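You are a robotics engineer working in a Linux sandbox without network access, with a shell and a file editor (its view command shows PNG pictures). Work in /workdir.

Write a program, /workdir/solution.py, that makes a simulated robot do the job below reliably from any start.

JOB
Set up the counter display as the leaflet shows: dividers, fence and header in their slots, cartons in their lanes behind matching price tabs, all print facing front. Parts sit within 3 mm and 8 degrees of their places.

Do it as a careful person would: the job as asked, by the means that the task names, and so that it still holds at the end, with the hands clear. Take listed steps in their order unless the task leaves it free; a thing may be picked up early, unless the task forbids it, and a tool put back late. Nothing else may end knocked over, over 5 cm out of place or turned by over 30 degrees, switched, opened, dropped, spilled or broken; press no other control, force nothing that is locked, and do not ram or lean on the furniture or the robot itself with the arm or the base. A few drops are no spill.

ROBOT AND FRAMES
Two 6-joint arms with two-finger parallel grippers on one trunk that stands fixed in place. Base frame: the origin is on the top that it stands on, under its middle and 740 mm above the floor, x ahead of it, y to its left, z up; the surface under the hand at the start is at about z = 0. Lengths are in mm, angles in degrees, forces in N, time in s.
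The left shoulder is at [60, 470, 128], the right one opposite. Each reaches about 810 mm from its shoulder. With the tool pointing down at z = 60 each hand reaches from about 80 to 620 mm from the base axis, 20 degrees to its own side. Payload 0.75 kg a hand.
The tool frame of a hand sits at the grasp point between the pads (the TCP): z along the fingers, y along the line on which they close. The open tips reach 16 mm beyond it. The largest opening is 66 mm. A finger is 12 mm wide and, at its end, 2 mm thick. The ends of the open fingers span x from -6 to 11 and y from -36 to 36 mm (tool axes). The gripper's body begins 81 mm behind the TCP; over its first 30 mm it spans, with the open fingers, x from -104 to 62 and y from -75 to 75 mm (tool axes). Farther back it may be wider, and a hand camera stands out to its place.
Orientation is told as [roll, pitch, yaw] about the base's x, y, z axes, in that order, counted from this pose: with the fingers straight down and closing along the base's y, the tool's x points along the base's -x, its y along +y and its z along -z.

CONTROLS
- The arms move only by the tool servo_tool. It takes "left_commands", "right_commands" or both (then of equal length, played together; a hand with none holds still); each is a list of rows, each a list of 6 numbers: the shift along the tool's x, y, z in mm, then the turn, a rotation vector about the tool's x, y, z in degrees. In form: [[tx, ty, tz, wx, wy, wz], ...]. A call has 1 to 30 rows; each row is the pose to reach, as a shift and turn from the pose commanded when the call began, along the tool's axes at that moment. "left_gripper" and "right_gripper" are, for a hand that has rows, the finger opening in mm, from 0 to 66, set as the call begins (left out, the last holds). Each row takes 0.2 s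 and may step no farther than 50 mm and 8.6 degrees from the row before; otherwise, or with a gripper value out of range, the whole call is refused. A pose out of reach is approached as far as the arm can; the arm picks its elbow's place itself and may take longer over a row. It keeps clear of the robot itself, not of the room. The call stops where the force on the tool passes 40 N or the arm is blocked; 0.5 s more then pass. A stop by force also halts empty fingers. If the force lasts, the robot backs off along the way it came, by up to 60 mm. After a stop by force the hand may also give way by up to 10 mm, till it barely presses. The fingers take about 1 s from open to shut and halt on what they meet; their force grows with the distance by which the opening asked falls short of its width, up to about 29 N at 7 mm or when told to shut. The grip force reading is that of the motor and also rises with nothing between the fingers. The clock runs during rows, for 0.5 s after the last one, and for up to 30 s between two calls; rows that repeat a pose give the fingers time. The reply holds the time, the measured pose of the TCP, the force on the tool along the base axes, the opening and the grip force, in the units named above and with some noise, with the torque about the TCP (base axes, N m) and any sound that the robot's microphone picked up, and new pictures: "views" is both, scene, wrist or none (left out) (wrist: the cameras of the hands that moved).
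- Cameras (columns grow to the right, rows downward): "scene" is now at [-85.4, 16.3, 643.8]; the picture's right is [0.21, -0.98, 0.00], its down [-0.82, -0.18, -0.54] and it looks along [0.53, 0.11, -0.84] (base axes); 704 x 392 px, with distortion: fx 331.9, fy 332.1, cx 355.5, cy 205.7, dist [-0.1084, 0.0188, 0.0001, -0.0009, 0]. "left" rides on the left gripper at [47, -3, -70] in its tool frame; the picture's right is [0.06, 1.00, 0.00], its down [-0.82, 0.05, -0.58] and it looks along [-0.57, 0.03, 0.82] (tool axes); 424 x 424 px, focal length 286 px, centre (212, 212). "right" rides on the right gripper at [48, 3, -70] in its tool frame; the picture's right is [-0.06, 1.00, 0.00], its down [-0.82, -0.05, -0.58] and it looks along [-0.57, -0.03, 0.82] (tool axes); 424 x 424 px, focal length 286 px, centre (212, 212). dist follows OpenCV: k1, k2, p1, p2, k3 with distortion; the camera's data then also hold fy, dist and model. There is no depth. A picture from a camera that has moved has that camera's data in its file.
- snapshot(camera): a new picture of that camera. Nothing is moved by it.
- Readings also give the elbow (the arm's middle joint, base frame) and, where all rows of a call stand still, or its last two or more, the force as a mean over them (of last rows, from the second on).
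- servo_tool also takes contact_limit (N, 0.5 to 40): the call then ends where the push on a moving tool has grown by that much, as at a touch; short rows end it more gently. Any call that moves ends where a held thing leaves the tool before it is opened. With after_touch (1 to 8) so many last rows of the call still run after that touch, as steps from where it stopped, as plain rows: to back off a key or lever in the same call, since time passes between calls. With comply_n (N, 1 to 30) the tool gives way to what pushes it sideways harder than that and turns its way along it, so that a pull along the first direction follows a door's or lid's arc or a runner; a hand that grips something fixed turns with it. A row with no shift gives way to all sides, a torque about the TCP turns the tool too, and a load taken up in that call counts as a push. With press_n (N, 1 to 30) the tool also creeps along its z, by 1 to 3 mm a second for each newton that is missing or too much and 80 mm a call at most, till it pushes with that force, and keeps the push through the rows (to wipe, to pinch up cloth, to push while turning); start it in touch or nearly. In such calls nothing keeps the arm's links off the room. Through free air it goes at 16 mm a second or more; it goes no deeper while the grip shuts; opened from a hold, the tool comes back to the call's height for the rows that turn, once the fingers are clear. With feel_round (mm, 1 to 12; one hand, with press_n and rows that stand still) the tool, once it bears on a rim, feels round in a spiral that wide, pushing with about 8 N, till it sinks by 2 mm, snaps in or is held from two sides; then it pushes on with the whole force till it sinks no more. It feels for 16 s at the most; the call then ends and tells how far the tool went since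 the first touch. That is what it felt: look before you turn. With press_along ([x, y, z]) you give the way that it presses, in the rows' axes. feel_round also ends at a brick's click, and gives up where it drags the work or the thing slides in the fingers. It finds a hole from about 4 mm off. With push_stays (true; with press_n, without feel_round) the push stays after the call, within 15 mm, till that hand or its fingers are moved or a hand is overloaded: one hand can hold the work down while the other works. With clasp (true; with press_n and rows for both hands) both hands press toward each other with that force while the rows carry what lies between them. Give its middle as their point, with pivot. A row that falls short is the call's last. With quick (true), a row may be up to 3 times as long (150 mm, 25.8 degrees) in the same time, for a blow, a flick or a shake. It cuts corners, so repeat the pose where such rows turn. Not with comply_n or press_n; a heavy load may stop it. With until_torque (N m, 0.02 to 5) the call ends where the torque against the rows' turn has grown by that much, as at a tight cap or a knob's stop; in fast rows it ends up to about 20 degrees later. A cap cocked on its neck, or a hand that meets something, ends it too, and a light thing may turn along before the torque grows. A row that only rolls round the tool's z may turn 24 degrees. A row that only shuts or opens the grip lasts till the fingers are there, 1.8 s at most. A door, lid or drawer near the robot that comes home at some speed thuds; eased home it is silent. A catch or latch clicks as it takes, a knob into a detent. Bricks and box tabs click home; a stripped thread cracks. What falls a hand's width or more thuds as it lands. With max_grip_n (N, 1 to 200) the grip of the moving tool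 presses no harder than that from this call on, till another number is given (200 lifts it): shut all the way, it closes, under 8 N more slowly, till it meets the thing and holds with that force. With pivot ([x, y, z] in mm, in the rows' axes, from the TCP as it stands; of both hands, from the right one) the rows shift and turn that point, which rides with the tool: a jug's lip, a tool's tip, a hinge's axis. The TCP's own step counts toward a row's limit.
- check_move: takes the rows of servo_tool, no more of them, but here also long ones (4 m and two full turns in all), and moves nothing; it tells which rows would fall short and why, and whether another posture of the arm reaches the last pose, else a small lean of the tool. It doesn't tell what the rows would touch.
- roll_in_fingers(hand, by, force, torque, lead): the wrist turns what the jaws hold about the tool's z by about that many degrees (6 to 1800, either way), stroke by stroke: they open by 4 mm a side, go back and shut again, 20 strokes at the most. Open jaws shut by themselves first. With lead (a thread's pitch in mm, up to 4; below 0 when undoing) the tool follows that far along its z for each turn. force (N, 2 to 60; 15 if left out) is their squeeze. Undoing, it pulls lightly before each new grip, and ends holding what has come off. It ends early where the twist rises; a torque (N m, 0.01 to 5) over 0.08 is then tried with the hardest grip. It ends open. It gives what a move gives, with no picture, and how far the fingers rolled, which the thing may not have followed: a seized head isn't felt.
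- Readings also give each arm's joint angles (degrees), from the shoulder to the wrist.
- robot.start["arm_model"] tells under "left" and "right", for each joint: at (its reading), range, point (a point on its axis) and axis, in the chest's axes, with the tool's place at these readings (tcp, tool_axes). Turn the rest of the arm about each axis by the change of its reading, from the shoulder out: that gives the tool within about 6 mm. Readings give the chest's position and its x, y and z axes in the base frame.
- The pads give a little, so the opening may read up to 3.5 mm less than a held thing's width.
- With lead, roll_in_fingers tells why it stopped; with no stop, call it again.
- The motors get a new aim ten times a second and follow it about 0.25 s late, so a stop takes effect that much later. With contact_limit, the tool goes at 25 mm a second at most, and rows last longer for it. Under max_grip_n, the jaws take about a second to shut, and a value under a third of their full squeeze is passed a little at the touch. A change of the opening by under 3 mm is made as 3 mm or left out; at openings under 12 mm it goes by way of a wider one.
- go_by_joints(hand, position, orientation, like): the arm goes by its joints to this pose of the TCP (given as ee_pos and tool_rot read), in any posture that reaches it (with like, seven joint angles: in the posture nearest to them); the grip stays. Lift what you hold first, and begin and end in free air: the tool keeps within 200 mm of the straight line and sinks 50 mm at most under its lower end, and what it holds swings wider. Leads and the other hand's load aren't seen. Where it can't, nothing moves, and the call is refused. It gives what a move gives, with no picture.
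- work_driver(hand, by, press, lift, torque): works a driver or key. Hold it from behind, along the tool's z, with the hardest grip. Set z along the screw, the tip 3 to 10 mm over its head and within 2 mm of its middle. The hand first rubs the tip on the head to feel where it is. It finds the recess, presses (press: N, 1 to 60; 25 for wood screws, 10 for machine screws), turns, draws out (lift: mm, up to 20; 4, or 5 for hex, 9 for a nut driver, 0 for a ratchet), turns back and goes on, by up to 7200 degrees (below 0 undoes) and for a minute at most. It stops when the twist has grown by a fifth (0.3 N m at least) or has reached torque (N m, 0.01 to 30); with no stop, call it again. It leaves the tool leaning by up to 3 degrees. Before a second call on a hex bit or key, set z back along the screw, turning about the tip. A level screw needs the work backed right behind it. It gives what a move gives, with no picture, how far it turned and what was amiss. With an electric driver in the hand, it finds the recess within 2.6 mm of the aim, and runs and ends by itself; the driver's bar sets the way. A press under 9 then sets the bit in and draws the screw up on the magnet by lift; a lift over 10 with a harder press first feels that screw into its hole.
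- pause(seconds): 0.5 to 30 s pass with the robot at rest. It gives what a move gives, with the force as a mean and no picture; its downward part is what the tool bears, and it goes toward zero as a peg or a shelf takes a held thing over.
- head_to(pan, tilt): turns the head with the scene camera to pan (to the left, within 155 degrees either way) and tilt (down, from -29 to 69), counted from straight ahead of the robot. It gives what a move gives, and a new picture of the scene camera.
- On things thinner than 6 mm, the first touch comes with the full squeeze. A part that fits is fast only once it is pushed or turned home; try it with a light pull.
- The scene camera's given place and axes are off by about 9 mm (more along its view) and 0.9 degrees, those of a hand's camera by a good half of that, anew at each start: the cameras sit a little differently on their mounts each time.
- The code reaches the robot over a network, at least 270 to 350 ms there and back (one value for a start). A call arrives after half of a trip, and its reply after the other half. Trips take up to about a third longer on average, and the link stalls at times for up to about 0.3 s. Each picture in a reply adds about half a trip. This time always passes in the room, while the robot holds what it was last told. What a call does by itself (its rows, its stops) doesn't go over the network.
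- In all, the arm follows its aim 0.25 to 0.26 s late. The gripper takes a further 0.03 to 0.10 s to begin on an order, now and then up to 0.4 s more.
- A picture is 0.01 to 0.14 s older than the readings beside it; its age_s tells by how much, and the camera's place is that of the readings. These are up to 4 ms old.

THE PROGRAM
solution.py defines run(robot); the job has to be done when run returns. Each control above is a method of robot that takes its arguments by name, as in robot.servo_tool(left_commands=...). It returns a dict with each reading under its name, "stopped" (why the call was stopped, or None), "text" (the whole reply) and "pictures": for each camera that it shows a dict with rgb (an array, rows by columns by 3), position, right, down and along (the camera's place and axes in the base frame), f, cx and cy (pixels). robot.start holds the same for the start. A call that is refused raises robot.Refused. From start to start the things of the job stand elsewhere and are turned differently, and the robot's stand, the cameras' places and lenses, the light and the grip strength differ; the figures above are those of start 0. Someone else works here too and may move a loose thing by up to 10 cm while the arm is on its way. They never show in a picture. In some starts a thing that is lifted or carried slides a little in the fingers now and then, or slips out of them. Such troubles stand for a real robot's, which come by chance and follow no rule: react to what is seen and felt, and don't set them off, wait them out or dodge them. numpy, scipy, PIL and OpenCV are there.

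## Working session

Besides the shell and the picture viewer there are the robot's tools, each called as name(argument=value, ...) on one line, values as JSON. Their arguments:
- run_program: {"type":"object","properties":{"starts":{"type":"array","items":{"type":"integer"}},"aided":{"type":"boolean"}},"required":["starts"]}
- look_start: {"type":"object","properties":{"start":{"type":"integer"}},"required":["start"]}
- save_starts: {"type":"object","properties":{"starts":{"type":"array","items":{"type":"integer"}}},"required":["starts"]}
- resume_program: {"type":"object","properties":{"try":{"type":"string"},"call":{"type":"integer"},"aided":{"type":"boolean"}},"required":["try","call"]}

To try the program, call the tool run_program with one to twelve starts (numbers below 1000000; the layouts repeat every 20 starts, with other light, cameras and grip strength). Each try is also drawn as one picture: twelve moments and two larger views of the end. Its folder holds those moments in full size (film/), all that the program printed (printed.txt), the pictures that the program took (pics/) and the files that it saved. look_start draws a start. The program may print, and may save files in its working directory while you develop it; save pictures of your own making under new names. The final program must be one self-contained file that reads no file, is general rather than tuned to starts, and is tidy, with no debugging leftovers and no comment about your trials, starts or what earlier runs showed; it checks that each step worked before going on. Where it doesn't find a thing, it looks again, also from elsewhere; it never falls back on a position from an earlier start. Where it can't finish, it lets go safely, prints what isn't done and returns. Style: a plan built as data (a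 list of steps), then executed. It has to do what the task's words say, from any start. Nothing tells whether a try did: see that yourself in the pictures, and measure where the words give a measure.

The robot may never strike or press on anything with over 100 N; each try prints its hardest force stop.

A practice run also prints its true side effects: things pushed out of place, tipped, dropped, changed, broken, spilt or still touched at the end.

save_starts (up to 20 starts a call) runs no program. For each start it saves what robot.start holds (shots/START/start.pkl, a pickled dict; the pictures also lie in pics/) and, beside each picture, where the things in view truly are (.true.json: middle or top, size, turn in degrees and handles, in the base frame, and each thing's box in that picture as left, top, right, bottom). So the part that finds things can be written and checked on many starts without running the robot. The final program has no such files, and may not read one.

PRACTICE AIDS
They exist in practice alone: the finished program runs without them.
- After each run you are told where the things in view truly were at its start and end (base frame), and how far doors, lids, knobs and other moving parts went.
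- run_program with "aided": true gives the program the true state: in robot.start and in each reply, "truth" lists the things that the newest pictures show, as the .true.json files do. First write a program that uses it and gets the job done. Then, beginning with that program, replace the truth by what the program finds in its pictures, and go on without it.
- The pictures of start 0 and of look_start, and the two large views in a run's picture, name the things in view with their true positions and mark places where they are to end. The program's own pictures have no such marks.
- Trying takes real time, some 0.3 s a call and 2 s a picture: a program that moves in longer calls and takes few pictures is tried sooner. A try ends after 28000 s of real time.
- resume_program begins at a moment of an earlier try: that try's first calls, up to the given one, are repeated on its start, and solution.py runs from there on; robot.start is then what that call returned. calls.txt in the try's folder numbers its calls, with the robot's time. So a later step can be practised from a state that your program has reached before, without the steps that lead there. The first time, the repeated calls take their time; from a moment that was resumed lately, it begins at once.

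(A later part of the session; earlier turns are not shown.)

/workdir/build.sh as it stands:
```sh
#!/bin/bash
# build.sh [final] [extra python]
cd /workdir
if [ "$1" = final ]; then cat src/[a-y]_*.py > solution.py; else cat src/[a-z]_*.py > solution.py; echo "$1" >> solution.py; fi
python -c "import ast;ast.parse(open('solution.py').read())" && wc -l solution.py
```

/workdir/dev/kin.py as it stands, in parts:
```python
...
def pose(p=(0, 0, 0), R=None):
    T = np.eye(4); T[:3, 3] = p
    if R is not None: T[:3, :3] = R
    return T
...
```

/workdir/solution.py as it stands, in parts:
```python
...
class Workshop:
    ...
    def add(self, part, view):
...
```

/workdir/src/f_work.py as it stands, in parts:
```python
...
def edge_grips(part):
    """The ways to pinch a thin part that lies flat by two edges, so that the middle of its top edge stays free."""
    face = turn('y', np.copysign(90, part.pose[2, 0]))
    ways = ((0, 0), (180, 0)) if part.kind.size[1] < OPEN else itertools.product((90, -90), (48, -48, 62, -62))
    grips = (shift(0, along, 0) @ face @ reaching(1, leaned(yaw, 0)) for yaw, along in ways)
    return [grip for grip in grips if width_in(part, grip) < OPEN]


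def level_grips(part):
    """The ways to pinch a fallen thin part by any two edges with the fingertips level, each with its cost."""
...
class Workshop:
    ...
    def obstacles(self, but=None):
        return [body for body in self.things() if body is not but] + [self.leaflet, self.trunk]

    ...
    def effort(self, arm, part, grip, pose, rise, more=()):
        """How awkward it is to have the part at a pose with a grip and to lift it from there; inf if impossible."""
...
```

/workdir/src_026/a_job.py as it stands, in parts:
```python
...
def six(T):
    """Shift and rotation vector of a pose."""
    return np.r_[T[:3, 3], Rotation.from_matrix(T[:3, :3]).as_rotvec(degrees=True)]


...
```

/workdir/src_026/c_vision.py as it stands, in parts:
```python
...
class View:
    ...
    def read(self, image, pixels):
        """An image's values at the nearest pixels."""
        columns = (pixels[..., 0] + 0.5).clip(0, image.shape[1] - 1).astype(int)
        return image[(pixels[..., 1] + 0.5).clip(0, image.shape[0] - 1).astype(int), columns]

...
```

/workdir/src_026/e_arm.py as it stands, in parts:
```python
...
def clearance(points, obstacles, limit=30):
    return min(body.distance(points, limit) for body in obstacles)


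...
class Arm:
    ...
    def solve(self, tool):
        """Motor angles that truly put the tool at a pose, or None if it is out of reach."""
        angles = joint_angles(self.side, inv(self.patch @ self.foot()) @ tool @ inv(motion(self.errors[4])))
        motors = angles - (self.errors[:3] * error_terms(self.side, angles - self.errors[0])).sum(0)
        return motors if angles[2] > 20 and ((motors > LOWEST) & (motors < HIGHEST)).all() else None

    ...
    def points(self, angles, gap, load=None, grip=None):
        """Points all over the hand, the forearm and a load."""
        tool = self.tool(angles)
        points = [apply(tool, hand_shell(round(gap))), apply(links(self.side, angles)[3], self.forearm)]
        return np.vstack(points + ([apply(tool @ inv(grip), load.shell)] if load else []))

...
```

```bash
cd /workdir/dev && grep -n "def tray_boxes" -A22 ../src/b_shapes.py && cat > /tmp/dbg.py <<'EOF'
import sys; sys.argv=['x','11','3']
src=open('/workdir/dev/dryflat.py').read()
exec(src)
print(); print(six(inv(W.tray.pose)@p.pose).round(1), p.pose.round(2))
for g in edge_grips(p):
    for a in W.arms:
        q=a.solve(p.pose@g)
        print(a.side, None if q is None else [(getattr(getattr(b,'kind',0),'name','tray' if b is W.tray else 'b'),round(clearance(a.points(q,48),[b],10),1)) for b in W.obstacles(p) if clearance(a.points(q,48),[b],10)<2])
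print(sum(W.effort(a,p,g,p.pose,50)<np.inf for g,c in level_grips(p) for a in W.arms))
EOF
PYTHONPATH=/workdir/dev python /tmp/dbg.py 2>&1 | tail -12 | cut -c1-200
```

```text
103:def tray_boxes():
104-    boxes = [(-112.3, 91.9, -107.9, 107.9, -3, 0, 'white')]
105-    slots = (np.arange(12) - 5.5) * 15
106-    for side in (-1, 1):
107-        boxes.append((side * 72.3, side * 75.2, -92, 92, 0, COMB, 'grey'))
108-        boxes += [(side * 61.25, side * 72.3, a, b, 0, COMB, 'grey')
109-                  for a, b in zip([-92, *slots + 1.87], [*slots - 1.87, 92])]
110-    posts = [(-81.25, 0, 98.8, FENCE_POST), (82.3, 0, 98.8, HEADER_POST)]
111-    posts += [(-103.3, y, 19.65, CLIP) for y in (-52.5, 0, 52.5)]
112-    for (x, y, end, height), side in itertools.product(posts, (-1, 1)):
113-        boxes.append((x - 4.7, x + 4.7, y + side * end, y + side * (end + 3.7), 0, height, 'grey'))
114-        boxes += [(x + jaw * 2, x + jaw * 4.7, y + side * (end - 5.85), y + side * end, 0, height, 'grey')
115-                  for jaw in (-1, 1)]
116-    return boxes
117-
118-
119-def rack_boxes(part):
120-    """The wooden blocks between which a thin part stands at first, in its own frame."""
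121-    end, foot = part.half[1] - 2, -part.half[2]
122-    return [(jaw * 2, jaw * 7.5, side * max(end - 24, 0), side * end, foot, foot + 10, 'wood')
123-            for jaw in (-1, 1) for side in (-1, 1)]
124-
125-
  File "<string>", line 1, in <module>
  File "/workdir/dev/dry.py", line 1, in <module>
    from fits import *
  File "/workdir/dev/fits.py", line 1, in <module>
    from lib import *
  File "/workdir/dev/lib.py", line 2, in <module>
    exec(compile(''.join(open(f).read() for f in sorted(glob.glob('/workdir/src/[a-y]_*.py'))), 'main', 'exec'))
    ~~~~^^^^^^^^^^^^^^^^^^^^^^^^^^^^^^^^^^^^^^^^^^^^^^^^^^^^^^^^^^^^^^^^^^^^^^^^^^^^^^^^^^^^^^^^^^^^^^^^^^^^^^^^
  File "main", line 14, in <module>
    def shot(s):
    ^^^^^^^^^^
ModuleNotFoundError: No module named 'cv2'
```

```bash
cd /workdir && ./build.sh final && python - <<'EOF'
import ast,re
s=open('solution.py').read()
t=ast.parse(s)
names=set()
for n in ast.walk(t):
    if isinstance(n,(ast.FunctionDef,ast.ClassDef)): names.add(n.name)
for n in t.body:
    if isinstance(n,ast.Assign):
        for x in ast.walk(n):
            if isinstance(x,ast.Name) and isinstance(x.ctx,ast.Store): names.add(x.id)
    if isinstance(n,(ast.Import,ast.ImportFrom)):
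        names|={a.asname or a.name for a in n.names}
print('unused',[n for n in names if len(re.findall(r'\b'+n+r'\b',s))<2 and not n.startswith('__')])
print('long',[i for i,l in enumerate(s.splitlines(),1) if len(l)>120])
print('io',re.findall(r'.*\b(?:open\(|pickle|imwrite|truth).*',s))
EOF
grep -n "def asides" -A11 solution.py; cp -r src src_028
```

```text
1995 solution.py
unused ['run']
long []
io []
1444:    def asides(self, arm, part, grip, posture, near):
1445-        """Poses clear of all else in which an arm can leave a part that it holds in a posture."""
1446-        square = turn('z', np.degrees(np.arctan2(posture[0, 1], posture[1, 1]))) @ posture
1447-        for margin, yaw in itertools.product((50, 30, 15) if part.thin else (30, 15), (0, 180, 90, -90)):
1448-            turned = turn('z', yaw) @ square
1449-            tips = apply(turn_of(turned) @ grip, FINGERTIPS)[:, 2].min() + np.abs(turned[2, :3]) @ part.half
1450-            for spot in itertools.islice(self.spots(part, near, margin, turned), 0, 40, 4):
1451-                pose = up(self.resting(part, spot, turned), max(0, 1.5 - tips))  # the fingertips may reach past it
1452-                if self.effort(arm, part, grip, pose, 30) < np.inf:
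1453-                    yield pose
1454-
1455-    def rests(self, part):
```

run_program(starts=[461,463,464,465,468,469,471,472,474,476,478,480])

```text
start 461: the program ran to its end; ended at 1899 s after 841 calls; force stops 0; side effects: none; picture: runs/028_start461/film.png
truly, at the start (base frame, mm): lane divider middle [370.0, -215.0, 30.0], turned 0.0 degrees; lane divider middle [370.0, -270.0, 30.0], turned 0.0 degrees; lane divider middle [370.0, -325.0, 30.0], turned 0.0 degrees; lane divider middle [370.0, -380.0, 30.0], turned 0.0 degrees; front fence middle [245.0, -300.0, 30.0], turned -90.0 degrees; header panel middle [491.0, -330.0, 82.0], turned -90.0 degrees; orange price tab middle [240.0, 295.0, 28.0], turned -90.0 degrees; peg carton middle [312.0, 300.0, 41.0], turned -87.0 degrees; peg carton middle [312.0, 212.0, 41.0], turned -92.0 degrees; peg carton middle [312.0, 124.0, 41.0], turned -89.0 degrees; teal price tab middle [240.0, 210.0, 28.0], turned -90.0 degrees; straw carton middle [472.0, 300.0, 60.0], turned -92.0 degrees; straw carton middle [472.0, 212.0, 60.0], turned -89.0 degrees; purple price tab middle [240.0, 125.0, 28.0], turned -90.0 degrees; tea light carton middle [390.0, 300.0, 41.0], turned -89.0 degrees; tea light carton middle [390.0, 212.0, 41.0], turned -87.0 degrees
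truly, at the end (base frame, mm): lane divider middle [344.0, 37.0, 36.0], turned 0.0 degrees; lane divider middle [344.0, -23.0, 36.0], turned 0.0 degrees; lane divider middle [343.0, -68.0, 36.0], turned 0.0 degrees; lane divider middle [343.0, -128.0, 36.0], turned 0.0 degrees; front fence middle [262.0, -45.0, 36.0], turned -90.0 degrees; header panel middle [426.0, -45.0, 88.0], turned -90.0 degrees; orange price tab middle [240.0, 7.0, 34.0], turned -90.0 degrees; peg carton middle [343.0, 8.0, 47.0], turned -90.0 degrees; peg carton middle [302.0, 8.0, 47.0], turned -90.0 degrees; peg carton middle [385.0, 8.0, 47.0], turned -90.0 degrees; teal price tab middle [240.0, -45.0, 34.0], turned -90.0 degrees; straw carton middle [313.0, -46.0, 66.0], turned -90.0 degrees; straw carton middle [374.0, -44.0, 66.0], turned -90.0 degrees; purple price tab middle [240.0, -98.0, 34.0], turned -90.0 degrees; tea light carton middle [343.0, -99.0, 47.0], turned -90.0 degrees; tea light carton middle [302.0, -99.0, 47.0], turned -90.0 degrees
the tea light carton is not where it was; trying again
no clear way for the right arm; trying again
a place is out of the right arm's reach
the tea light carton slipped out of the fingers; trying again

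start 463: the program ran to its end; ended at 1382 s after 660 calls; force stops 0; side effects: none; picture: runs/028_start463/film.png
truly, at the start (base frame, mm): lane divider middle [370.0, -215.0, 30.0], turned 0.0 degrees; lane divider middle [370.0, -270.0, 30.0], turned 0.0 degrees; lane divider middle [370.0, -325.0, 30.0], turned 0.0 degrees; lane divider middle [370.0, -380.0, 30.0], turned 0.0 degrees; front fence middle [245.0, -300.0, 30.0], turned -90.0 degrees; header panel middle [491.0, -330.0, 82.0], turned -90.0 degrees; orange price tab middle [240.0, 295.0, 28.0], turned -90.0 degrees; peg carton middle [312.0, 300.0, 41.0], turned -87.0 degrees; peg carton middle [312.0, 212.0, 41.0], turned -92.0 degrees; peg carton middle [292.0, 121.0, 41.0], turned 124.0 degrees; teal price tab middle [240.0, 210.0, 28.0], turned -90.0 degrees; straw carton middle [472.0, 300.0, 60.0], turned -92.0 degrees; straw carton middle [472.0, 212.0, 60.0], turned -89.0 degrees; purple price tab middle [240.0, 125.0, 28.0], turned -90.0 degrees; tea light carton middle [390.0, 300.0, 41.0], turned -89.0 degrees; tea light carton middle [390.0, 212.0, 41.0], turned -87.0 degrees
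truly, at the end (base frame, mm): lane divider middle [346.0, 37.0, 36.0], turned 0.0 degrees; lane divider middle [345.0, -22.0, 36.0], turned 0.0 degrees; lane divider middle [346.0, -68.0, 36.0], turned 0.0 degrees; lane divider middle [346.0, -127.0, 36.0], turned 0.0 degrees; front fence middle [264.0, -44.0, 36.0], turned -90.0 degrees; header panel middle [426.0, -45.0, 88.0], turned -90.0 degrees; orange price tab middle [242.0, 7.0, 34.0], turned -90.0 degrees; peg carton middle [346.0, 8.0, 47.0], turned -90.0 degrees; peg carton middle [304.0, 7.0, 47.0], turned -90.0 degrees; peg carton middle [386.0, 7.0, 47.0], turned -90.0 degrees; teal price tab middle [242.0, -45.0, 34.0], turned -90.0 degrees; straw carton middle [314.0, -44.0, 66.0], turned -90.0 degrees; straw carton middle [376.0, -46.0, 66.0], turned -90.0 degrees; purple price tab middle [242.0, -97.0, 34.0], turned -90.0 degrees; tea light carton middle [345.0, -98.0, 47.0], turned -90.0 degrees; tea light carton middle [304.0, -98.0, 47.0], turned -90.0 degrees

start 464: the program ran to its end; ended at 1350 s after 637 calls; force stops 0; side effects: none; picture: runs/028_start464/film.png
truly, at the start (base frame, mm): lane divider middle [370.0, -215.0, 30.0], turned 0.0 degrees; lane divider middle [370.0, -270.0, 30.0], turned 0.0 degrees; lane divider middle [370.0, -325.0, 30.0], turned 0.0 degrees; lane divider middle [370.0, -380.0, 30.0], turned 0.0 degrees; front fence middle [245.0, -300.0, 30.0], turned -90.0 degrees; header panel middle [494.0, -330.0, 82.0], turned -90.0 degrees; orange price tab middle [240.0, 295.0, 28.0], turned -90.0 degrees; peg carton middle [310.0, 309.0, 41.0], turned 87.0 degrees; peg carton middle [312.0, 212.0, 41.0], turned -92.0 degrees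; peg carton middle [312.0, 124.0, 41.0], turned -89.0 degrees; teal price tab middle [240.0, 210.0, 28.0], turned -90.0 degrees; straw carton middle [472.0, 300.0, 60.0], turned -92.0 degrees; straw carton middle [472.0, 212.0, 60.0], turned -89.0 degrees; purple price tab middle [240.0, 125.0, 28.0], turned -90.0 degrees; tea light carton middle [390.0, 300.0, 41.0], turned -89.0 degrees; tea light carton middle [390.0, 212.0, 41.0], turned -87.0 degrees
truly, at the end (base frame, mm): lane divider middle [345.0, 37.0, 36.0], turned 0.0 degrees; lane divider middle [345.0, -23.0, 36.0], turned 0.0 degrees; lane divider middle [345.0, -68.0, 36.0], turned 0.0 degrees; lane divider middle [345.0, -127.0, 36.0], turned 0.0 degrees; front fence middle [264.0, -44.0, 36.0], turned -90.0 degrees; header panel middle [428.0, -44.0, 88.0], turned -90.0 degrees; orange price tab middle [242.0, 8.0, 34.0], turned -90.0 degrees; peg carton middle [345.0, 7.0, 47.0], turned -90.0 degrees; peg carton middle [304.0, 8.0, 47.0], turned -90.0 degrees; peg carton middle [386.0, 8.0, 47.0], turned -90.0 degrees; teal price tab middle [242.0, -45.0, 34.0], turned -90.0 degrees; straw carton middle [314.0, -44.0, 66.0], turned -89.0 degrees; straw carton middle [375.0, -46.0, 66.0], turned -90.0 degrees; purple price tab middle [242.0, -98.0, 34.0], turned -90.0 degrees; tea light carton middle [345.0, -97.0, 47.0], turned -90.0 degrees; tea light carton middle [304.0, -98.0, 47.0], turned -90.0 degrees

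start 465: the program ran to its end; ended at 2653 s after 980 calls; force stops 0; side effects: none; picture: runs/028_start465/film.png
truly, at the start (base frame, mm): lane divider middle [370.0, -215.0, 30.0], turned 0.0 degrees; lane divider middle [370.0, -270.0, 30.0], turned 0.0 degrees; lane divider middle [370.0, -325.0, 30.0], turned 0.0 degrees; lane divider middle [370.0, -380.0, 30.0], turned 0.0 degrees; front fence middle [245.0, -300.0, 30.0], turned -90.0 degrees; header panel middle [491.0, -330.0, 82.0], turned -90.0 degrees; orange price tab middle [240.0, 295.0, 28.0], turned -90.0 degrees; peg carton middle [312.0, 300.0, 41.0], turned -87.0 degrees; peg carton middle [312.0, 212.0, 41.0], turned -92.0 degrees; peg carton middle [301.0, 126.0, 41.0], turned 29.0 degrees; teal price tab middle [240.0, 210.0, 28.0], turned -90.0 degrees; straw carton middle [472.0, 300.0, 60.0], turned -92.0 degrees; straw carton middle [472.0, 212.0, 60.0], turned -89.0 degrees; purple price tab middle [240.0, 125.0, 28.0], turned -90.0 degrees; tea light carton middle [390.0, 300.0, 41.0], turned -89.0 degrees; tea light carton middle [390.0, 212.0, 41.0], turned -87.0 degrees
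truly, at the end (base frame, mm): lane divider middle [345.0, 38.0, 36.0], turned 0.0 degrees; lane divider middle [345.0, -22.0, 36.0], turned 0.0 degrees; lane divider middle [346.0, -67.0, 36.0], turned 0.0 degrees; lane divider middle [346.0, -127.0, 36.0], turned 0.0 degrees; front fence middle [264.0, -44.0, 36.0], turned -90.0 degrees; header panel middle [490.0, -330.0, 82.0], turned -90.0 degrees; orange price tab middle [242.0, 8.0, 34.0], turned -89.0 degrees; peg carton middle [312.0, 300.0, 41.0], turned -87.0 degrees; peg carton middle [312.0, 212.0, 41.0], turned -92.0 degrees; peg carton middle [302.0, 124.0, 41.0], turned 31.0 degrees; teal price tab middle [243.0, -45.0, 34.0], turned -90.0 degrees; straw carton middle [472.0, 300.0, 60.0], turned -92.0 degrees; straw carton middle [472.0, 212.0, 60.0], turned -89.0 degrees; purple price tab middle [242.0, -98.0, 34.0], turned -90.0 degrees; tea light carton middle [345.0, -97.0, 47.0], turned -90.0 degrees; tea light carton middle [304.0, -97.0, 47.0], turned -90.0 degrees
the peg carton is not where it was; trying again
the peg carton is not where it was; trying again
the peg carton is not where it was; trying again
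the peg carton is not where it was; trying again
no way to grip the fallen peg carton; trying again
the peg carton is not where it was; trying again
no way to grip the fallen peg carton; trying again
the peg carton is not where it was; trying again
the peg carton is not where it was; trying again
no way to grip the fallen peg carton; trying again
the peg carton is not where it was; trying again
the peg carton is not where it was; trying again
the peg carton is not where it was; trying again
the peg carton is not where it was; trying again
the peg carton is not where it was; trying again
the peg carton is not where it was; trying again
Not done: the peg carton at x = 41.2, y = 52.5 in the tray.
Not done: the peg carton at x = -41.2, y = 52.5 in the tray.
Not done: the peg carton at x = 0.5, y = 52.5 in the tray.
Not done: the straw carton at x = 31.2, y = 0 in the tray.
Not done: the straw carton at x = -29.8, y = 0 in the tray.
Not done: the header at x = 82.3, y = 0 in the tray.

start 468: the program ran to its end; ended at 1529 s after 713 calls; force stops 0; side effects: none; picture: runs/028_start468/film.png
truly, at the start (base frame, mm): lane divider middle [370.0, -215.0, 30.0], turned 0.0 degrees; lane divider middle [370.0, -270.0, 30.0], turned 0.0 degrees; lane divider middle [370.0, -325.0, 30.0], turned 0.0 degrees; lane divider middle [370.0, -380.0, 30.0], turned 0.0 degrees; front fence middle [245.0, -300.0, 30.0], turned -90.0 degrees; header panel middle [491.0, -330.0, 82.0], turned -90.0 degrees; orange price tab middle [240.0, 295.0, 28.0], turned -90.0 degrees; peg carton middle [312.0, 300.0, 41.0], turned -87.0 degrees; peg carton middle [312.0, 212.0, 41.0], turned -92.0 degrees; peg carton middle [312.0, 124.0, 41.0], turned -89.0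 degrees; teal price tab middle [240.0, 210.0, 28.0], turned -90.0 degrees; straw carton middle [472.0, 300.0, 60.0], turned -92.0 degrees; straw carton middle [472.0, 212.0, 60.0], turned -89.0 degrees; purple price tab middle [240.0, 125.0, 28.0], turned -90.0 degrees; tea light carton middle [390.0, 300.0, 41.0], turned -89.0 degrees; tea light carton middle [390.0, 212.0, 41.0], turned -87.0 degrees
truly, at the end (base frame, mm): lane divider middle [345.0, 38.0, 36.0], turned 0.0 degrees; lane divider middle [346.0, -22.0, 36.0], turned 0.0 degrees; lane divider middle [346.0, -68.0, 36.0], turned 0.0 degrees; front fence middle [264.0, -45.0, 36.0], turned -90.0 degrees; header panel middle [428.0, -44.0, 88.0], turned -90.0 degrees; orange price tab middle [242.0, 8.0, 34.0], turned -90.0 degrees; peg carton middle [346.0, 7.0, 47.0], turned -90.0 degrees; peg carton middle [304.0, 7.0, 47.0], turned -90.0 degrees; peg carton middle [385.0, 8.0, 47.0], turned -90.0 degrees; teal price tab middle [243.0, -45.0, 34.0], turned -90.0 degrees; straw carton middle [314.0, -44.0, 66.0], turned -90.0 degrees; straw carton middle [376.0, -45.0, 66.0], turned -90.0 degrees; purple price tab middle [242.0, -98.0, 34.0], turned -90.0 degrees; tea light carton middle [345.0, -97.0, 47.0], turned -90.0 degrees; tea light carton middle [385.0, -97.0, 47.0], turned -89.0 degrees; tea light carton middle [304.0, -97.0, 47.0], turned -90.0 degrees
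the tea light carton is not where it was; trying again
the tea light carton is not where it was; trying again

start 469: the program ran to its end; ended at 1611 s after 735 calls; force stops 0; side effects: none; picture: runs/028_start469/film.png
truly, at the start (base frame, mm): lane divider middle [320.0, -165.0, 30.0], turned 0.0 degrees; lane divider middle [320.0, -220.0, 30.0], turned 0.0 degrees; lane divider middle [320.0, -275.0, 30.0], turned 0.0 degrees; lane divider middle [320.0, -330.0, 30.0], turned 0.0 degrees; front fence middle [195.0, -250.0, 30.0], turned -90.0 degrees; header panel middle [441.0, -280.0, 82.0], turned -90.0 degrees; orange price tab middle [190.0, 345.0, 28.0], turned -90.0 degrees; peg carton middle [262.0, 350.0, 41.0], turned -87.0 degrees; peg carton middle [262.0, 262.0, 41.0], turned -92.0 degrees; peg carton middle [262.0, 174.0, 41.0], turned -89.0 degrees; teal price tab middle [190.0, 260.0, 28.0], turned -90.0 degrees; straw carton middle [422.0, 350.0, 60.0], turned -92.0 degrees; straw carton middle [422.0, 262.0, 60.0], turned -89.0 degrees; purple price tab middle [190.0, 175.0, 28.0], turned -90.0 degrees; tea light carton middle [340.0, 350.0, 41.0], turned -89.0 degrees; tea light carton middle [345.0, 254.0, 41.0], turned -73.0 degrees
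truly, at the end (base frame, mm): lane divider middle [296.0, 88.0, 36.0], turned 0.0 degrees; lane divider middle [295.0, 28.0, 36.0], turned 0.0 degrees; lane divider middle [295.0, -78.0, 36.0], turned 0.0 degrees; lane divider middle [296.0, -18.0, 36.0], turned 0.0 degrees; front fence middle [214.0, 5.0, 36.0], turned -90.0 degrees; header panel middle [376.0, 5.0, 88.0], turned -90.0 degrees; orange price tab middle [192.0, 58.0, 34.0], turned -90.0 degrees; peg carton middle [294.0, 58.0, 47.0], turned -90.0 degrees; peg carton middle [254.0, 58.0, 47.0], turned -90.0 degrees; peg carton middle [336.0, 58.0, 47.0], turned -90.0 degrees; teal price tab middle [192.0, 5.0, 34.0], turned -90.0 degrees; straw carton middle [264.0, 7.0, 66.0], turned -89.0 degrees; straw carton middle [326.0, 5.0, 66.0], turned -90.0 degrees; purple price tab middle [192.0, -47.0, 34.0], turned -90.0 degrees; tea light carton middle [295.0, -48.0, 47.0], turned -90.0 degrees; tea light carton middle [255.0, -49.0, 47.0], turned -90.0 degrees
the divider slipped out of the fingers; trying again
the straw carton slipped out of the fingers; trying again

start 471: the program ran to its end; ended at 1489 s after 700 calls; force stops 0; side effects: none; picture: runs/028_start471/film.png
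truly, at the start (base frame, mm): lane divider middle [370.0, -215.0, 30.0], turned 0.0 degrees; lane divider middle [370.0, -270.0, 30.0], turned 0.0 degrees; lane divider middle [370.0, -325.0, 30.0], turned 0.0 degrees; lane divider middle [370.0, -380.0, 30.0], turned 0.0 degrees; front fence middle [245.0, -300.0, 30.0], turned -90.0 degrees; header panel middle [494.0, -330.0, 82.0], turned -90.0 degrees; orange price tab middle [240.0, 295.0, 28.0], turned -90.0 degrees; peg carton middle [305.0, 311.0, 41.0], turned 7.0 degrees; peg carton middle [312.0, 212.0, 41.0], turned -92.0 degrees; peg carton middle [312.0, 124.0, 41.0], turned -89.0 degrees; teal price tab middle [240.0, 210.0, 28.0], turned -90.0 degrees; straw carton middle [472.0, 300.0, 60.0], turned -92.0 degrees; straw carton middle [472.0, 212.0, 60.0], turned -89.0 degrees; purple price tab middle [240.0, 125.0, 28.0], turned -90.0 degrees; tea light carton middle [390.0, 300.0, 41.0], turned -89.0 degrees; tea light carton middle [390.0, 212.0, 41.0], turned -87.0 degrees
truly, at the end (base frame, mm): lane divider middle [345.0, 38.0, 36.0], turned 0.0 degrees; lane divider middle [345.0, -22.0, 36.0], turned 0.0 degrees; lane divider middle [345.0, -68.0, 36.0], turned 0.0 degrees; lane divider middle [345.0, -128.0, 36.0], turned 0.0 degrees; front fence middle [264.0, -45.0, 36.0], turned -90.0 degrees; header panel middle [426.0, -44.0, 88.0], turned -90.0 degrees; orange price tab middle [242.0, 7.0, 34.0], turned -90.0 degrees; peg carton middle [345.0, 8.0, 47.0], turned -90.0 degrees; peg carton middle [304.0, 8.0, 47.0], turned -90.0 degrees; peg carton middle [386.0, 9.0, 47.0], turned -90.0 degrees; teal price tab middle [242.0, -45.0, 34.0], turned -90.0 degrees; straw carton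 middle [314.0, -45.0, 66.0], turned -90.0 degrees; straw carton middle [375.0, -44.0, 66.0], turned -90.0 degrees; purple price tab middle [242.0, -98.0, 34.0], turned -90.0 degrees; tea light carton middle [344.0, -98.0, 47.0], turned -90.0 degrees; tea light carton middle [304.0, -98.0, 47.0], turned -90.0 degrees
the header did not go all the way down; trying again

start 472: the program ran to its end; ended at 1809 s after 786 calls; force stops 0; side effects: none; picture: runs/028_start472/film.png
truly, at the start (base frame, mm): lane divider middle [370.0, -265.0, 30.0], turned 0.0 degrees; lane divider middle [370.0, -320.0, 30.0], turned 0.0 degrees; lane divider middle [370.0, -375.0, 30.0], turned 0.0 degrees; lane divider middle [370.0, -430.0, 30.0], turned 0.0 degrees; front fence middle [245.0, -350.0, 30.0], turned -90.0 degrees; header panel middle [493.0, -380.0, 82.0], turned -90.0 degrees; orange price tab middle [240.0, 245.0, 28.0], turned -90.0 degrees; peg carton middle [318.0, 259.0, 41.0], turned 95.0 degrees; peg carton middle [307.0, 176.0, 41.0], turned 10.0 degrees; peg carton middle [312.0, 74.0, 41.0], turned -89.0 degrees; teal price tab middle [240.0, 160.0, 28.0], turned -90.0 degrees; straw carton middle [472.0, 250.0, 60.0], turned -92.0 degrees; straw carton middle [472.0, 162.0, 60.0], turned -89.0 degrees; purple price tab middle [240.0, 75.0, 28.0], turned -90.0 degrees; tea light carton middle [390.0, 250.0, 41.0], turned -89.0 degrees; tea light carton middle [390.0, 162.0, 41.0], turned -87.0 degrees
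truly, at the end (base frame, mm): lane divider middle [345.0, -12.0, 36.0], turned 0.0 degrees; lane divider middle [346.0, -73.0, 36.0], turned 0.0 degrees; lane divider middle [345.0, -117.0, 36.0], turned 0.0 degrees; lane divider middle [345.0, -177.0, 36.0], turned 0.0 degrees; front fence middle [264.0, -95.0, 36.0], turned -90.0 degrees; header panel middle [426.0, -94.0, 88.0], turned -90.0 degrees; orange price tab middle [242.0, -43.0, 34.0], turned -90.0 degrees; peg carton middle [348.0, -44.0, 47.0], turned -90.0 degrees; peg carton middle [309.0, -44.0, 47.0], turned -90.0 degrees; peg carton middle [387.0, -43.0, 47.0], turned -90.0 degrees; teal price tab middle [242.0, -95.0, 34.0], turned -89.0 degrees; straw carton middle [314.0, -95.0, 66.0], turned -90.0 degrees; straw carton middle [375.0, -95.0, 66.0], turned -90.0 degrees; purple price tab middle [242.0, -147.0, 34.0], turned -90.0 degrees; tea light carton middle [345.0, -148.0, 47.0], turned -90.0 degrees; tea light carton middle [304.0, -148.0, 47.0], turned -90.0 degrees
the straw carton has shifted in the fingers; trying again

start 474: the program ran to its end; ended at 1424 s after 690 calls; force stops 0; side effects: none; picture: runs/028_start474/film.png
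truly, at the start (base frame, mm): lane divider middle [370.0, -215.0, 30.0], turned 0.0 degrees; lane divider middle [370.0, -270.0, 30.0], turned 0.0 degrees; lane divider middle [370.0, -325.0, 30.0], turned 0.0 degrees; lane divider middle [370.0, -380.0, 30.0], turned 0.0 degrees; front fence middle [245.0, -300.0, 30.0], turned -90.0 degrees; header panel middle [491.0, -330.0, 82.0], turned -90.0 degrees; orange price tab middle [240.0, 295.0, 28.0], turned -90.0 degrees; peg carton middle [312.0, 300.0, 41.0], turned -87.0 degrees; peg carton middle [312.0, 212.0, 41.0], turned -92.0 degrees; peg carton middle [293.0, 113.0, 41.0], turned -161.0 degrees; teal price tab middle [240.0, 210.0, 28.0], turned -90.0 degrees; straw carton middle [472.0, 300.0, 60.0], turned -92.0 degrees; straw carton middle [472.0, 212.0, 60.0], turned -89.0 degrees; purple price tab middle [240.0, 125.0, 28.0], turned -90.0 degrees; tea light carton middle [390.0, 300.0, 41.0], turned -89.0 degrees; tea light carton middle [390.0, 212.0, 41.0], turned -87.0 degrees
truly, at the end (base frame, mm): lane divider middle [344.0, 37.0, 36.0], turned 0.0 degrees; lane divider middle [345.0, -22.0, 36.0], turned 0.0 degrees; lane divider middle [345.0, -68.0, 36.0], turned 0.0 degrees; lane divider middle [346.0, -128.0, 36.0], turned 0.0 degrees; front fence middle [264.0, -46.0, 36.0], turned -90.0 degrees; header panel middle [426.0, -44.0, 88.0], turned -90.0 degrees; orange price tab middle [242.0, 7.0, 34.0], turned -90.0 degrees; peg carton middle [345.0, 8.0, 47.0], turned -90.0 degrees; peg carton middle [304.0, 8.0, 47.0], turned -90.0 degrees; peg carton middle [385.0, 8.0, 47.0], turned -90.0 degrees; teal price tab middle [242.0, -45.0, 34.0], turned -90.0 degrees; straw carton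 middle [316.0, -45.0, 66.0], turned -90.0 degrees; straw carton middle [376.0, -43.0, 66.0], turned -90.0 degrees; purple price tab middle [241.0, -98.0, 34.0], turned -90.0 degrees; tea light carton middle [345.0, -99.0, 47.0], turned -90.0 degrees; tea light carton middle [304.0, -98.0, 47.0], turned -90.0 degrees

start 476: the program ran to its end; ended at 1388 s after 648 calls; force stops 0; side effects: none; picture: runs/028_start476/film.png
truly, at the start (base frame, mm): lane divider middle [370.0, -215.0, 30.0], turned 0.0 degrees; lane divider middle [370.0, -270.0, 30.0], turned 0.0 degrees; lane divider middle [370.0, -325.0, 30.0], turned 0.0 degrees; lane divider middle [370.0, -380.0, 30.0], turned 0.0 degrees; front fence middle [245.0, -300.0, 30.0], turned -90.0 degrees; header panel middle [491.0, -330.0, 82.0], turned -90.0 degrees; orange price tab middle [240.0, 295.0, 28.0], turned -90.0 degrees; peg carton middle [312.0, 300.0, 41.0], turned -87.0 degrees; peg carton middle [312.0, 212.0, 41.0], turned -92.0 degrees; peg carton middle [298.0, 139.0, 41.0], turned 104.0 degrees; teal price tab middle [240.0, 210.0, 28.0], turned -90.0 degrees; straw carton middle [472.0, 300.0, 60.0], turned -92.0 degrees; straw carton middle [472.0, 212.0, 60.0], turned -89.0 degrees; purple price tab middle [240.0, 125.0, 28.0], turned -90.0 degrees; tea light carton middle [390.0, 300.0, 41.0], turned -89.0 degrees; tea light carton middle [390.0, 212.0, 41.0], turned -87.0 degrees
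truly, at the end (base frame, mm): lane divider middle [344.0, 38.0, 36.0], turned 0.0 degrees; lane divider middle [344.0, -22.0, 36.0], turned 0.0 degrees; lane divider middle [344.0, -68.0, 36.0], turned 0.0 degrees; lane divider middle [343.0, -128.0, 36.0], turned 0.0 degrees; front fence middle [263.0, -45.0, 36.0], turned -90.0 degrees; header panel middle [426.0, -45.0, 88.0], turned -90.0 degrees; orange price tab middle [240.0, 7.0, 34.0], turned -90.0 degrees; peg carton middle [343.0, 7.0, 47.0], turned -90.0 degrees; peg carton middle [302.0, 8.0, 47.0], turned -90.0 degrees; peg carton middle [385.0, 7.0, 47.0], turned -90.0 degrees; teal price tab middle [240.0, -45.0, 34.0], turned -90.0 degrees; straw carton middle [313.0, -44.0, 66.0], turned -90.0 degrees; straw carton middle [375.0, -44.0, 66.0], turned -90.0 degrees; purple price tab middle [240.0, -97.0, 34.0], turned -90.0 degrees; tea light carton middle [343.0, -97.0, 47.0], turned -90.0 degrees; tea light carton middle [302.0, -98.0, 47.0], turned -90.0 degrees

start 478: the program ran to its end; ended at 1460 s after 689 calls; force stops 0; side effects: none; picture: runs/028_start478/film.png
truly, at the start (base frame, mm): lane divider middle [370.0, -215.0, 30.0], turned 0.0 degrees; lane divider middle [370.0, -270.0, 30.0], turned 0.0 degrees; lane divider middle [370.0, -325.0, 30.0], turned 0.0 degrees; lane divider middle [370.0, -380.0, 30.0], turned 0.0 degrees; front fence middle [245.0, -300.0, 30.0], turned -90.0 degrees; header panel middle [493.0, -330.0, 82.0], turned -90.0 degrees; orange price tab middle [240.0, 295.0, 28.0], turned -90.0 degrees; peg carton middle [307.0, 289.0, 41.0], turned -170.0 degrees; peg carton middle [312.0, 212.0, 41.0], turned -92.0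 degrees; peg carton middle [312.0, 124.0, 41.0], turned -89.0 degrees; teal price tab middle [240.0, 210.0, 28.0], turned -90.0 degrees; straw carton middle [472.0, 300.0, 60.0], turned -92.0 degrees; straw carton middle [472.0, 212.0, 60.0], turned -89.0 degrees; purple price tab middle [240.0, 125.0, 28.0], turned -90.0 degrees; tea light carton middle [390.0, 300.0, 41.0], turned -89.0 degrees; tea light carton middle [390.0, 212.0, 41.0], turned -87.0 degrees
truly, at the end (base frame, mm): lane divider middle [345.0, 38.0, 36.0], turned 0.0 degrees; lane divider middle [345.0, -22.0, 36.0], turned 0.0 degrees; lane divider middle [345.0, -68.0, 36.0], turned 0.0 degrees; lane divider middle [345.0, -128.0, 36.0], turned 0.0 degrees; front fence middle [264.0, -45.0, 36.0], turned -90.0 degrees; header panel middle [427.0, -45.0, 88.0], turned -90.0 degrees; orange price tab middle [241.0, 7.0, 34.0], turned -90.0 degrees; peg carton middle [345.0, 8.0, 47.0], turned -90.0 degrees; peg carton middle [304.0, 7.0, 47.0], turned -90.0 degrees; peg carton middle [386.0, 7.0, 47.0], turned -89.0 degrees; teal price tab middle [242.0, -46.0, 34.0], turned -90.0 degrees; straw carton middle [314.0, -44.0, 66.0], turned -90.0 degrees; straw carton middle [375.0, -45.0, 66.0], turned -90.0 degrees; purple price tab middle [242.0, -98.0, 34.0], turned -90.0 degrees; tea light carton middle [346.0, -98.0, 47.0], turned -90.0 degrees; tea light carton middle [304.0, -97.0, 47.0], turned -90.0 degrees

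start 480: the program ran to its end; ended at 1514 s after 755 calls; force stops 0; side effects: none; picture: runs/028_start480/film.png
truly, at the start (base frame, mm): lane divider middle [320.0, -165.0, 30.0], turned 0.0 degrees; lane divider middle [320.0, -220.0, 30.0], turned 0.0 degrees; lane divider middle [320.0, -275.0, 30.0], turned 0.0 degrees; lane divider middle [320.0, -330.0, 30.0], turned 0.0 degrees; front fence middle [195.0, -250.0, 30.0], turned -90.0 degrees; header panel middle [441.0, -280.0, 82.0], turned -90.0 degrees; orange price tab middle [190.0, 345.0, 28.0], turned -90.0 degrees; peg carton middle [262.0, 350.0, 41.0], turned -87.0 degrees; peg carton middle [262.0, 262.0, 41.0], turned -92.0 degrees; peg carton middle [262.0, 174.0, 41.0], turned -89.0 degrees; teal price tab middle [190.0, 260.0, 28.0], turned -90.0 degrees; straw carton middle [422.0, 350.0, 60.0], turned -92.0 degrees; straw carton middle [422.0, 262.0, 60.0], turned -89.0 degrees; purple price tab middle [190.0, 175.0, 28.0], turned -90.0 degrees; tea light carton middle [340.0, 350.0, 41.0], turned -89.0 degrees; tea light carton middle [340.0, 262.0, 41.0], turned -87.0 degrees
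truly, at the end (base frame, mm): lane divider middle [295.0, 88.0, 36.0], turned 0.0 degrees; lane divider middle [295.0, 28.0, 36.0], turned 0.0 degrees; lane divider middle [295.0, -17.0, 36.0], turned 0.0 degrees; lane divider middle [295.0, -78.0, 36.0], turned 0.0 degrees; front fence middle [214.0, 6.0, 36.0], turned -90.0 degrees; header panel middle [376.0, 6.0, 88.0], turned -90.0 degrees; orange price tab middle [192.0, 58.0, 34.0], turned -90.0 degrees; peg carton middle [295.0, 58.0, 47.0], turned -90.0 degrees; peg carton middle [255.0, 58.0, 47.0], turned -90.0 degrees; peg carton middle [336.0, 58.0, 47.0], turned -90.0 degrees; teal price tab middle [191.0, 6.0, 34.0], turned -90.0 degrees; straw carton middle [266.0, 6.0, 66.0], turned -89.0 degrees; straw carton middle [327.0, 6.0, 66.0], turned -90.0 degrees; purple price tab middle [191.0, -47.0, 34.0], turned -90.0 degrees; tea light carton middle [294.0, -47.0, 47.0], turned -90.0 degrees; tea light carton middle [254.0, -48.0, 47.0], turned -90.0 degrees
the peg carton is off its place; trying again
```

View /workdir/runs/028_start465/film.png

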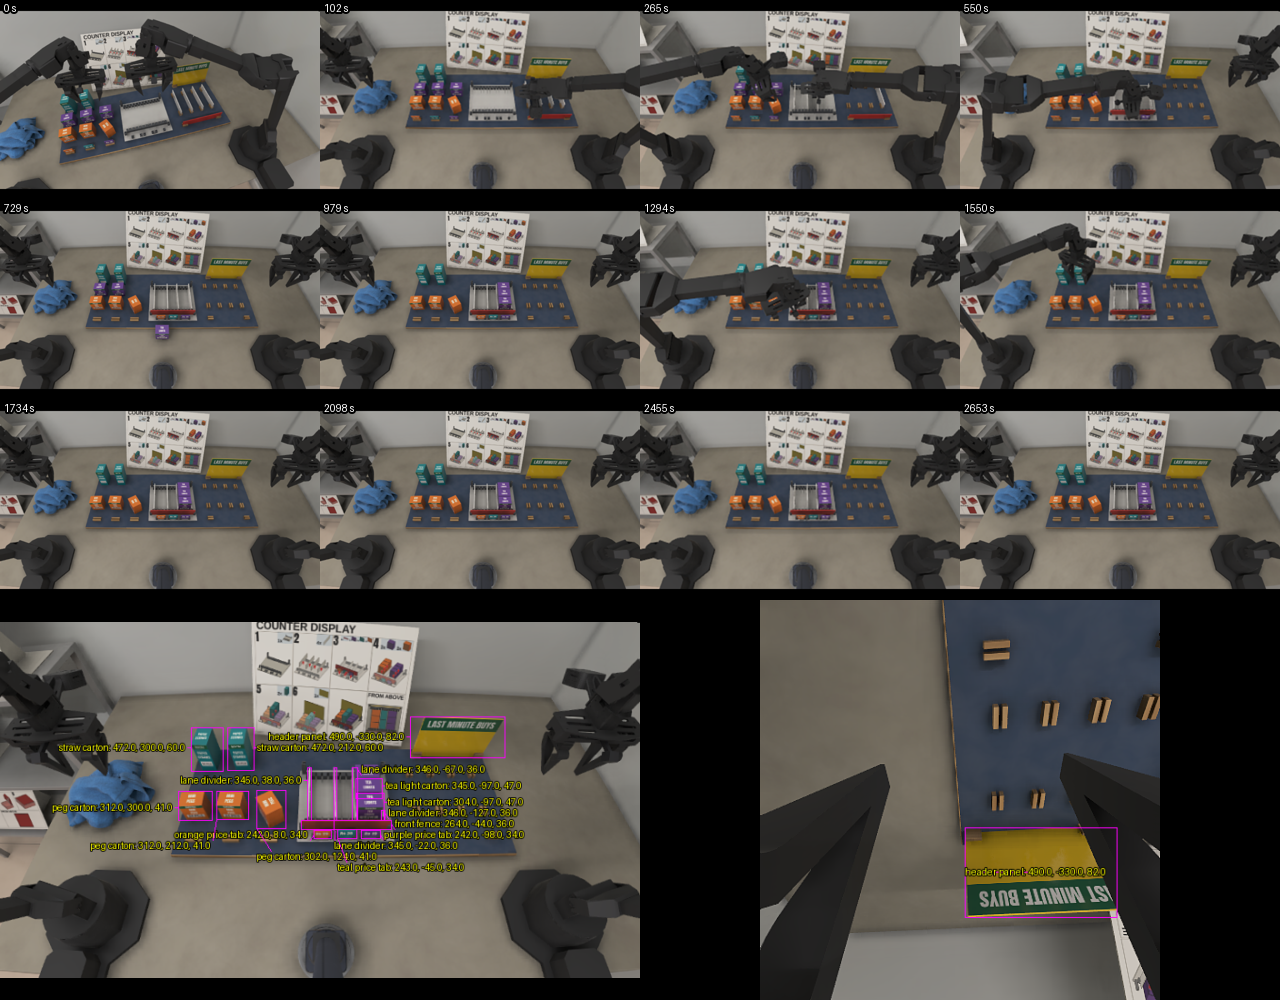

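```bash
cd /workdir && cat src/a_job.py | sed -n 1,131p | grep -n -E "Kind\(|Step|PLAN|gates|def " | head -40; ls runs/028_start465/pics | wc -l; ls runs/028_start465/pics | tail -4; cat src/d_find.py | grep -n "^def "
```

```text
24:DIVIDER = Kind('divider', (3, 143, 36), 'white', 22)
25:FENCE = Kind('fence', (3, 196, 36), 'red', 18)
26:HEADER = Kind('header', (3, 196, 140), 'yellow', 27)
27:ORANGE_TAB = Kind('orange tab', (3, 38, 32), 'orange', 16)
28:TEAL_TAB = Kind('teal tab', (3, 38, 32), 'teal', 16)
29:PURPLE_TAB = Kind('purple tab', (3, 38, 32), 'purple', 16)
30:PEGS = Kind('peg carton', (39, 54, 58), 'orange', 17)
31:STRAWS = Kind('straw carton', (59, 39, 95), 'teal', 24)
32:LIGHTS = Kind('tea light carton', (39, 54, 58), 'purple', 17)
34:# A step puts one part at x, y and yaw in the tray's frame. Its gates are the rims that the part has to pass on
36:Step = namedtuple('Step', 'kind x y yaw gates')
40:PLAN = [
41:    *[Step(DIVIDER, 0, y, 90, ((COMB, 0),)) for y in (82.5, 22.5, -22.5, -82.5)],
42:    Step(FENCE, -81.25, 0, 0, ((FENCE_POST, 0),)),
43:    Step(PURPLE_TAB, -103.3, -52.5, 0, ((CLIP, 0),)),
44:    Step(TEAL_TAB, -103.3, 0, 0, ((CLIP, 0),)),
45:    Step(ORANGE_TAB, -103.3, 52.5, 0, ((CLIP, 0),)),
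46:    *[Step(LIGHTS, x, -52.5, 0, gates) for x, gates in ROW_OF_THREE],
47:    *[Step(PEGS, x, 52.5, 0, gates) for x, gates in ROW_OF_THREE],
48:    Step(STRAWS, 31.2, 0, 0, ((ROW, -6), (LANE, -6))),
49:    Step(STRAWS, -29.8, 0, 0, ((STRAWS.size[2], -7), (LANE, -5), (COMB, 1.5))),
50:    Step(HEADER, 82.3, 0, 0, ((HEADER_POST, 0),)),
52:SPARE_SLOT = PLAN[0]._replace(y=52.5)  # where a divider can wait for the other arm
62:    def __init__(self, part):
69:def shift(x, y, z):
75:def turn(axis, angle):
85:def motion(numbers):
94:def six(T):
99:def apply(T, points):
103:def apart(A, B):
109:def up(T, height):
113:def turn_of(T):
121:def levelling(T):
126:def grid(*ranges):
746
996_left.json
996_left.png
998_left.json
998_left.png
6:def colour_masks(view, white):
17:def filled(mask):
21:def outline(view, points, grow=0):
31:def hide(view, bodies, grow):
39:def absence(view, masks, bodies, part):
52:def silhouette_match(view, evidence, box, corners):
72:def find_parts(view, masks, kind, known, ground, most):
110:def print_side(view, masks, bodies, part):
124:def fit_fallen(part, looks, others):
163:def ink(part, spots):
169:def name_faces(part, looks, bodies):
187:def plainness(view, masks, bodies, part, moves=np.eye(4)[None]):
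198:def finger_corners(gap, side):
204:def hide_fingers(view, mount, gap):
215:def fit_mount(pictures, gap, mount):
```

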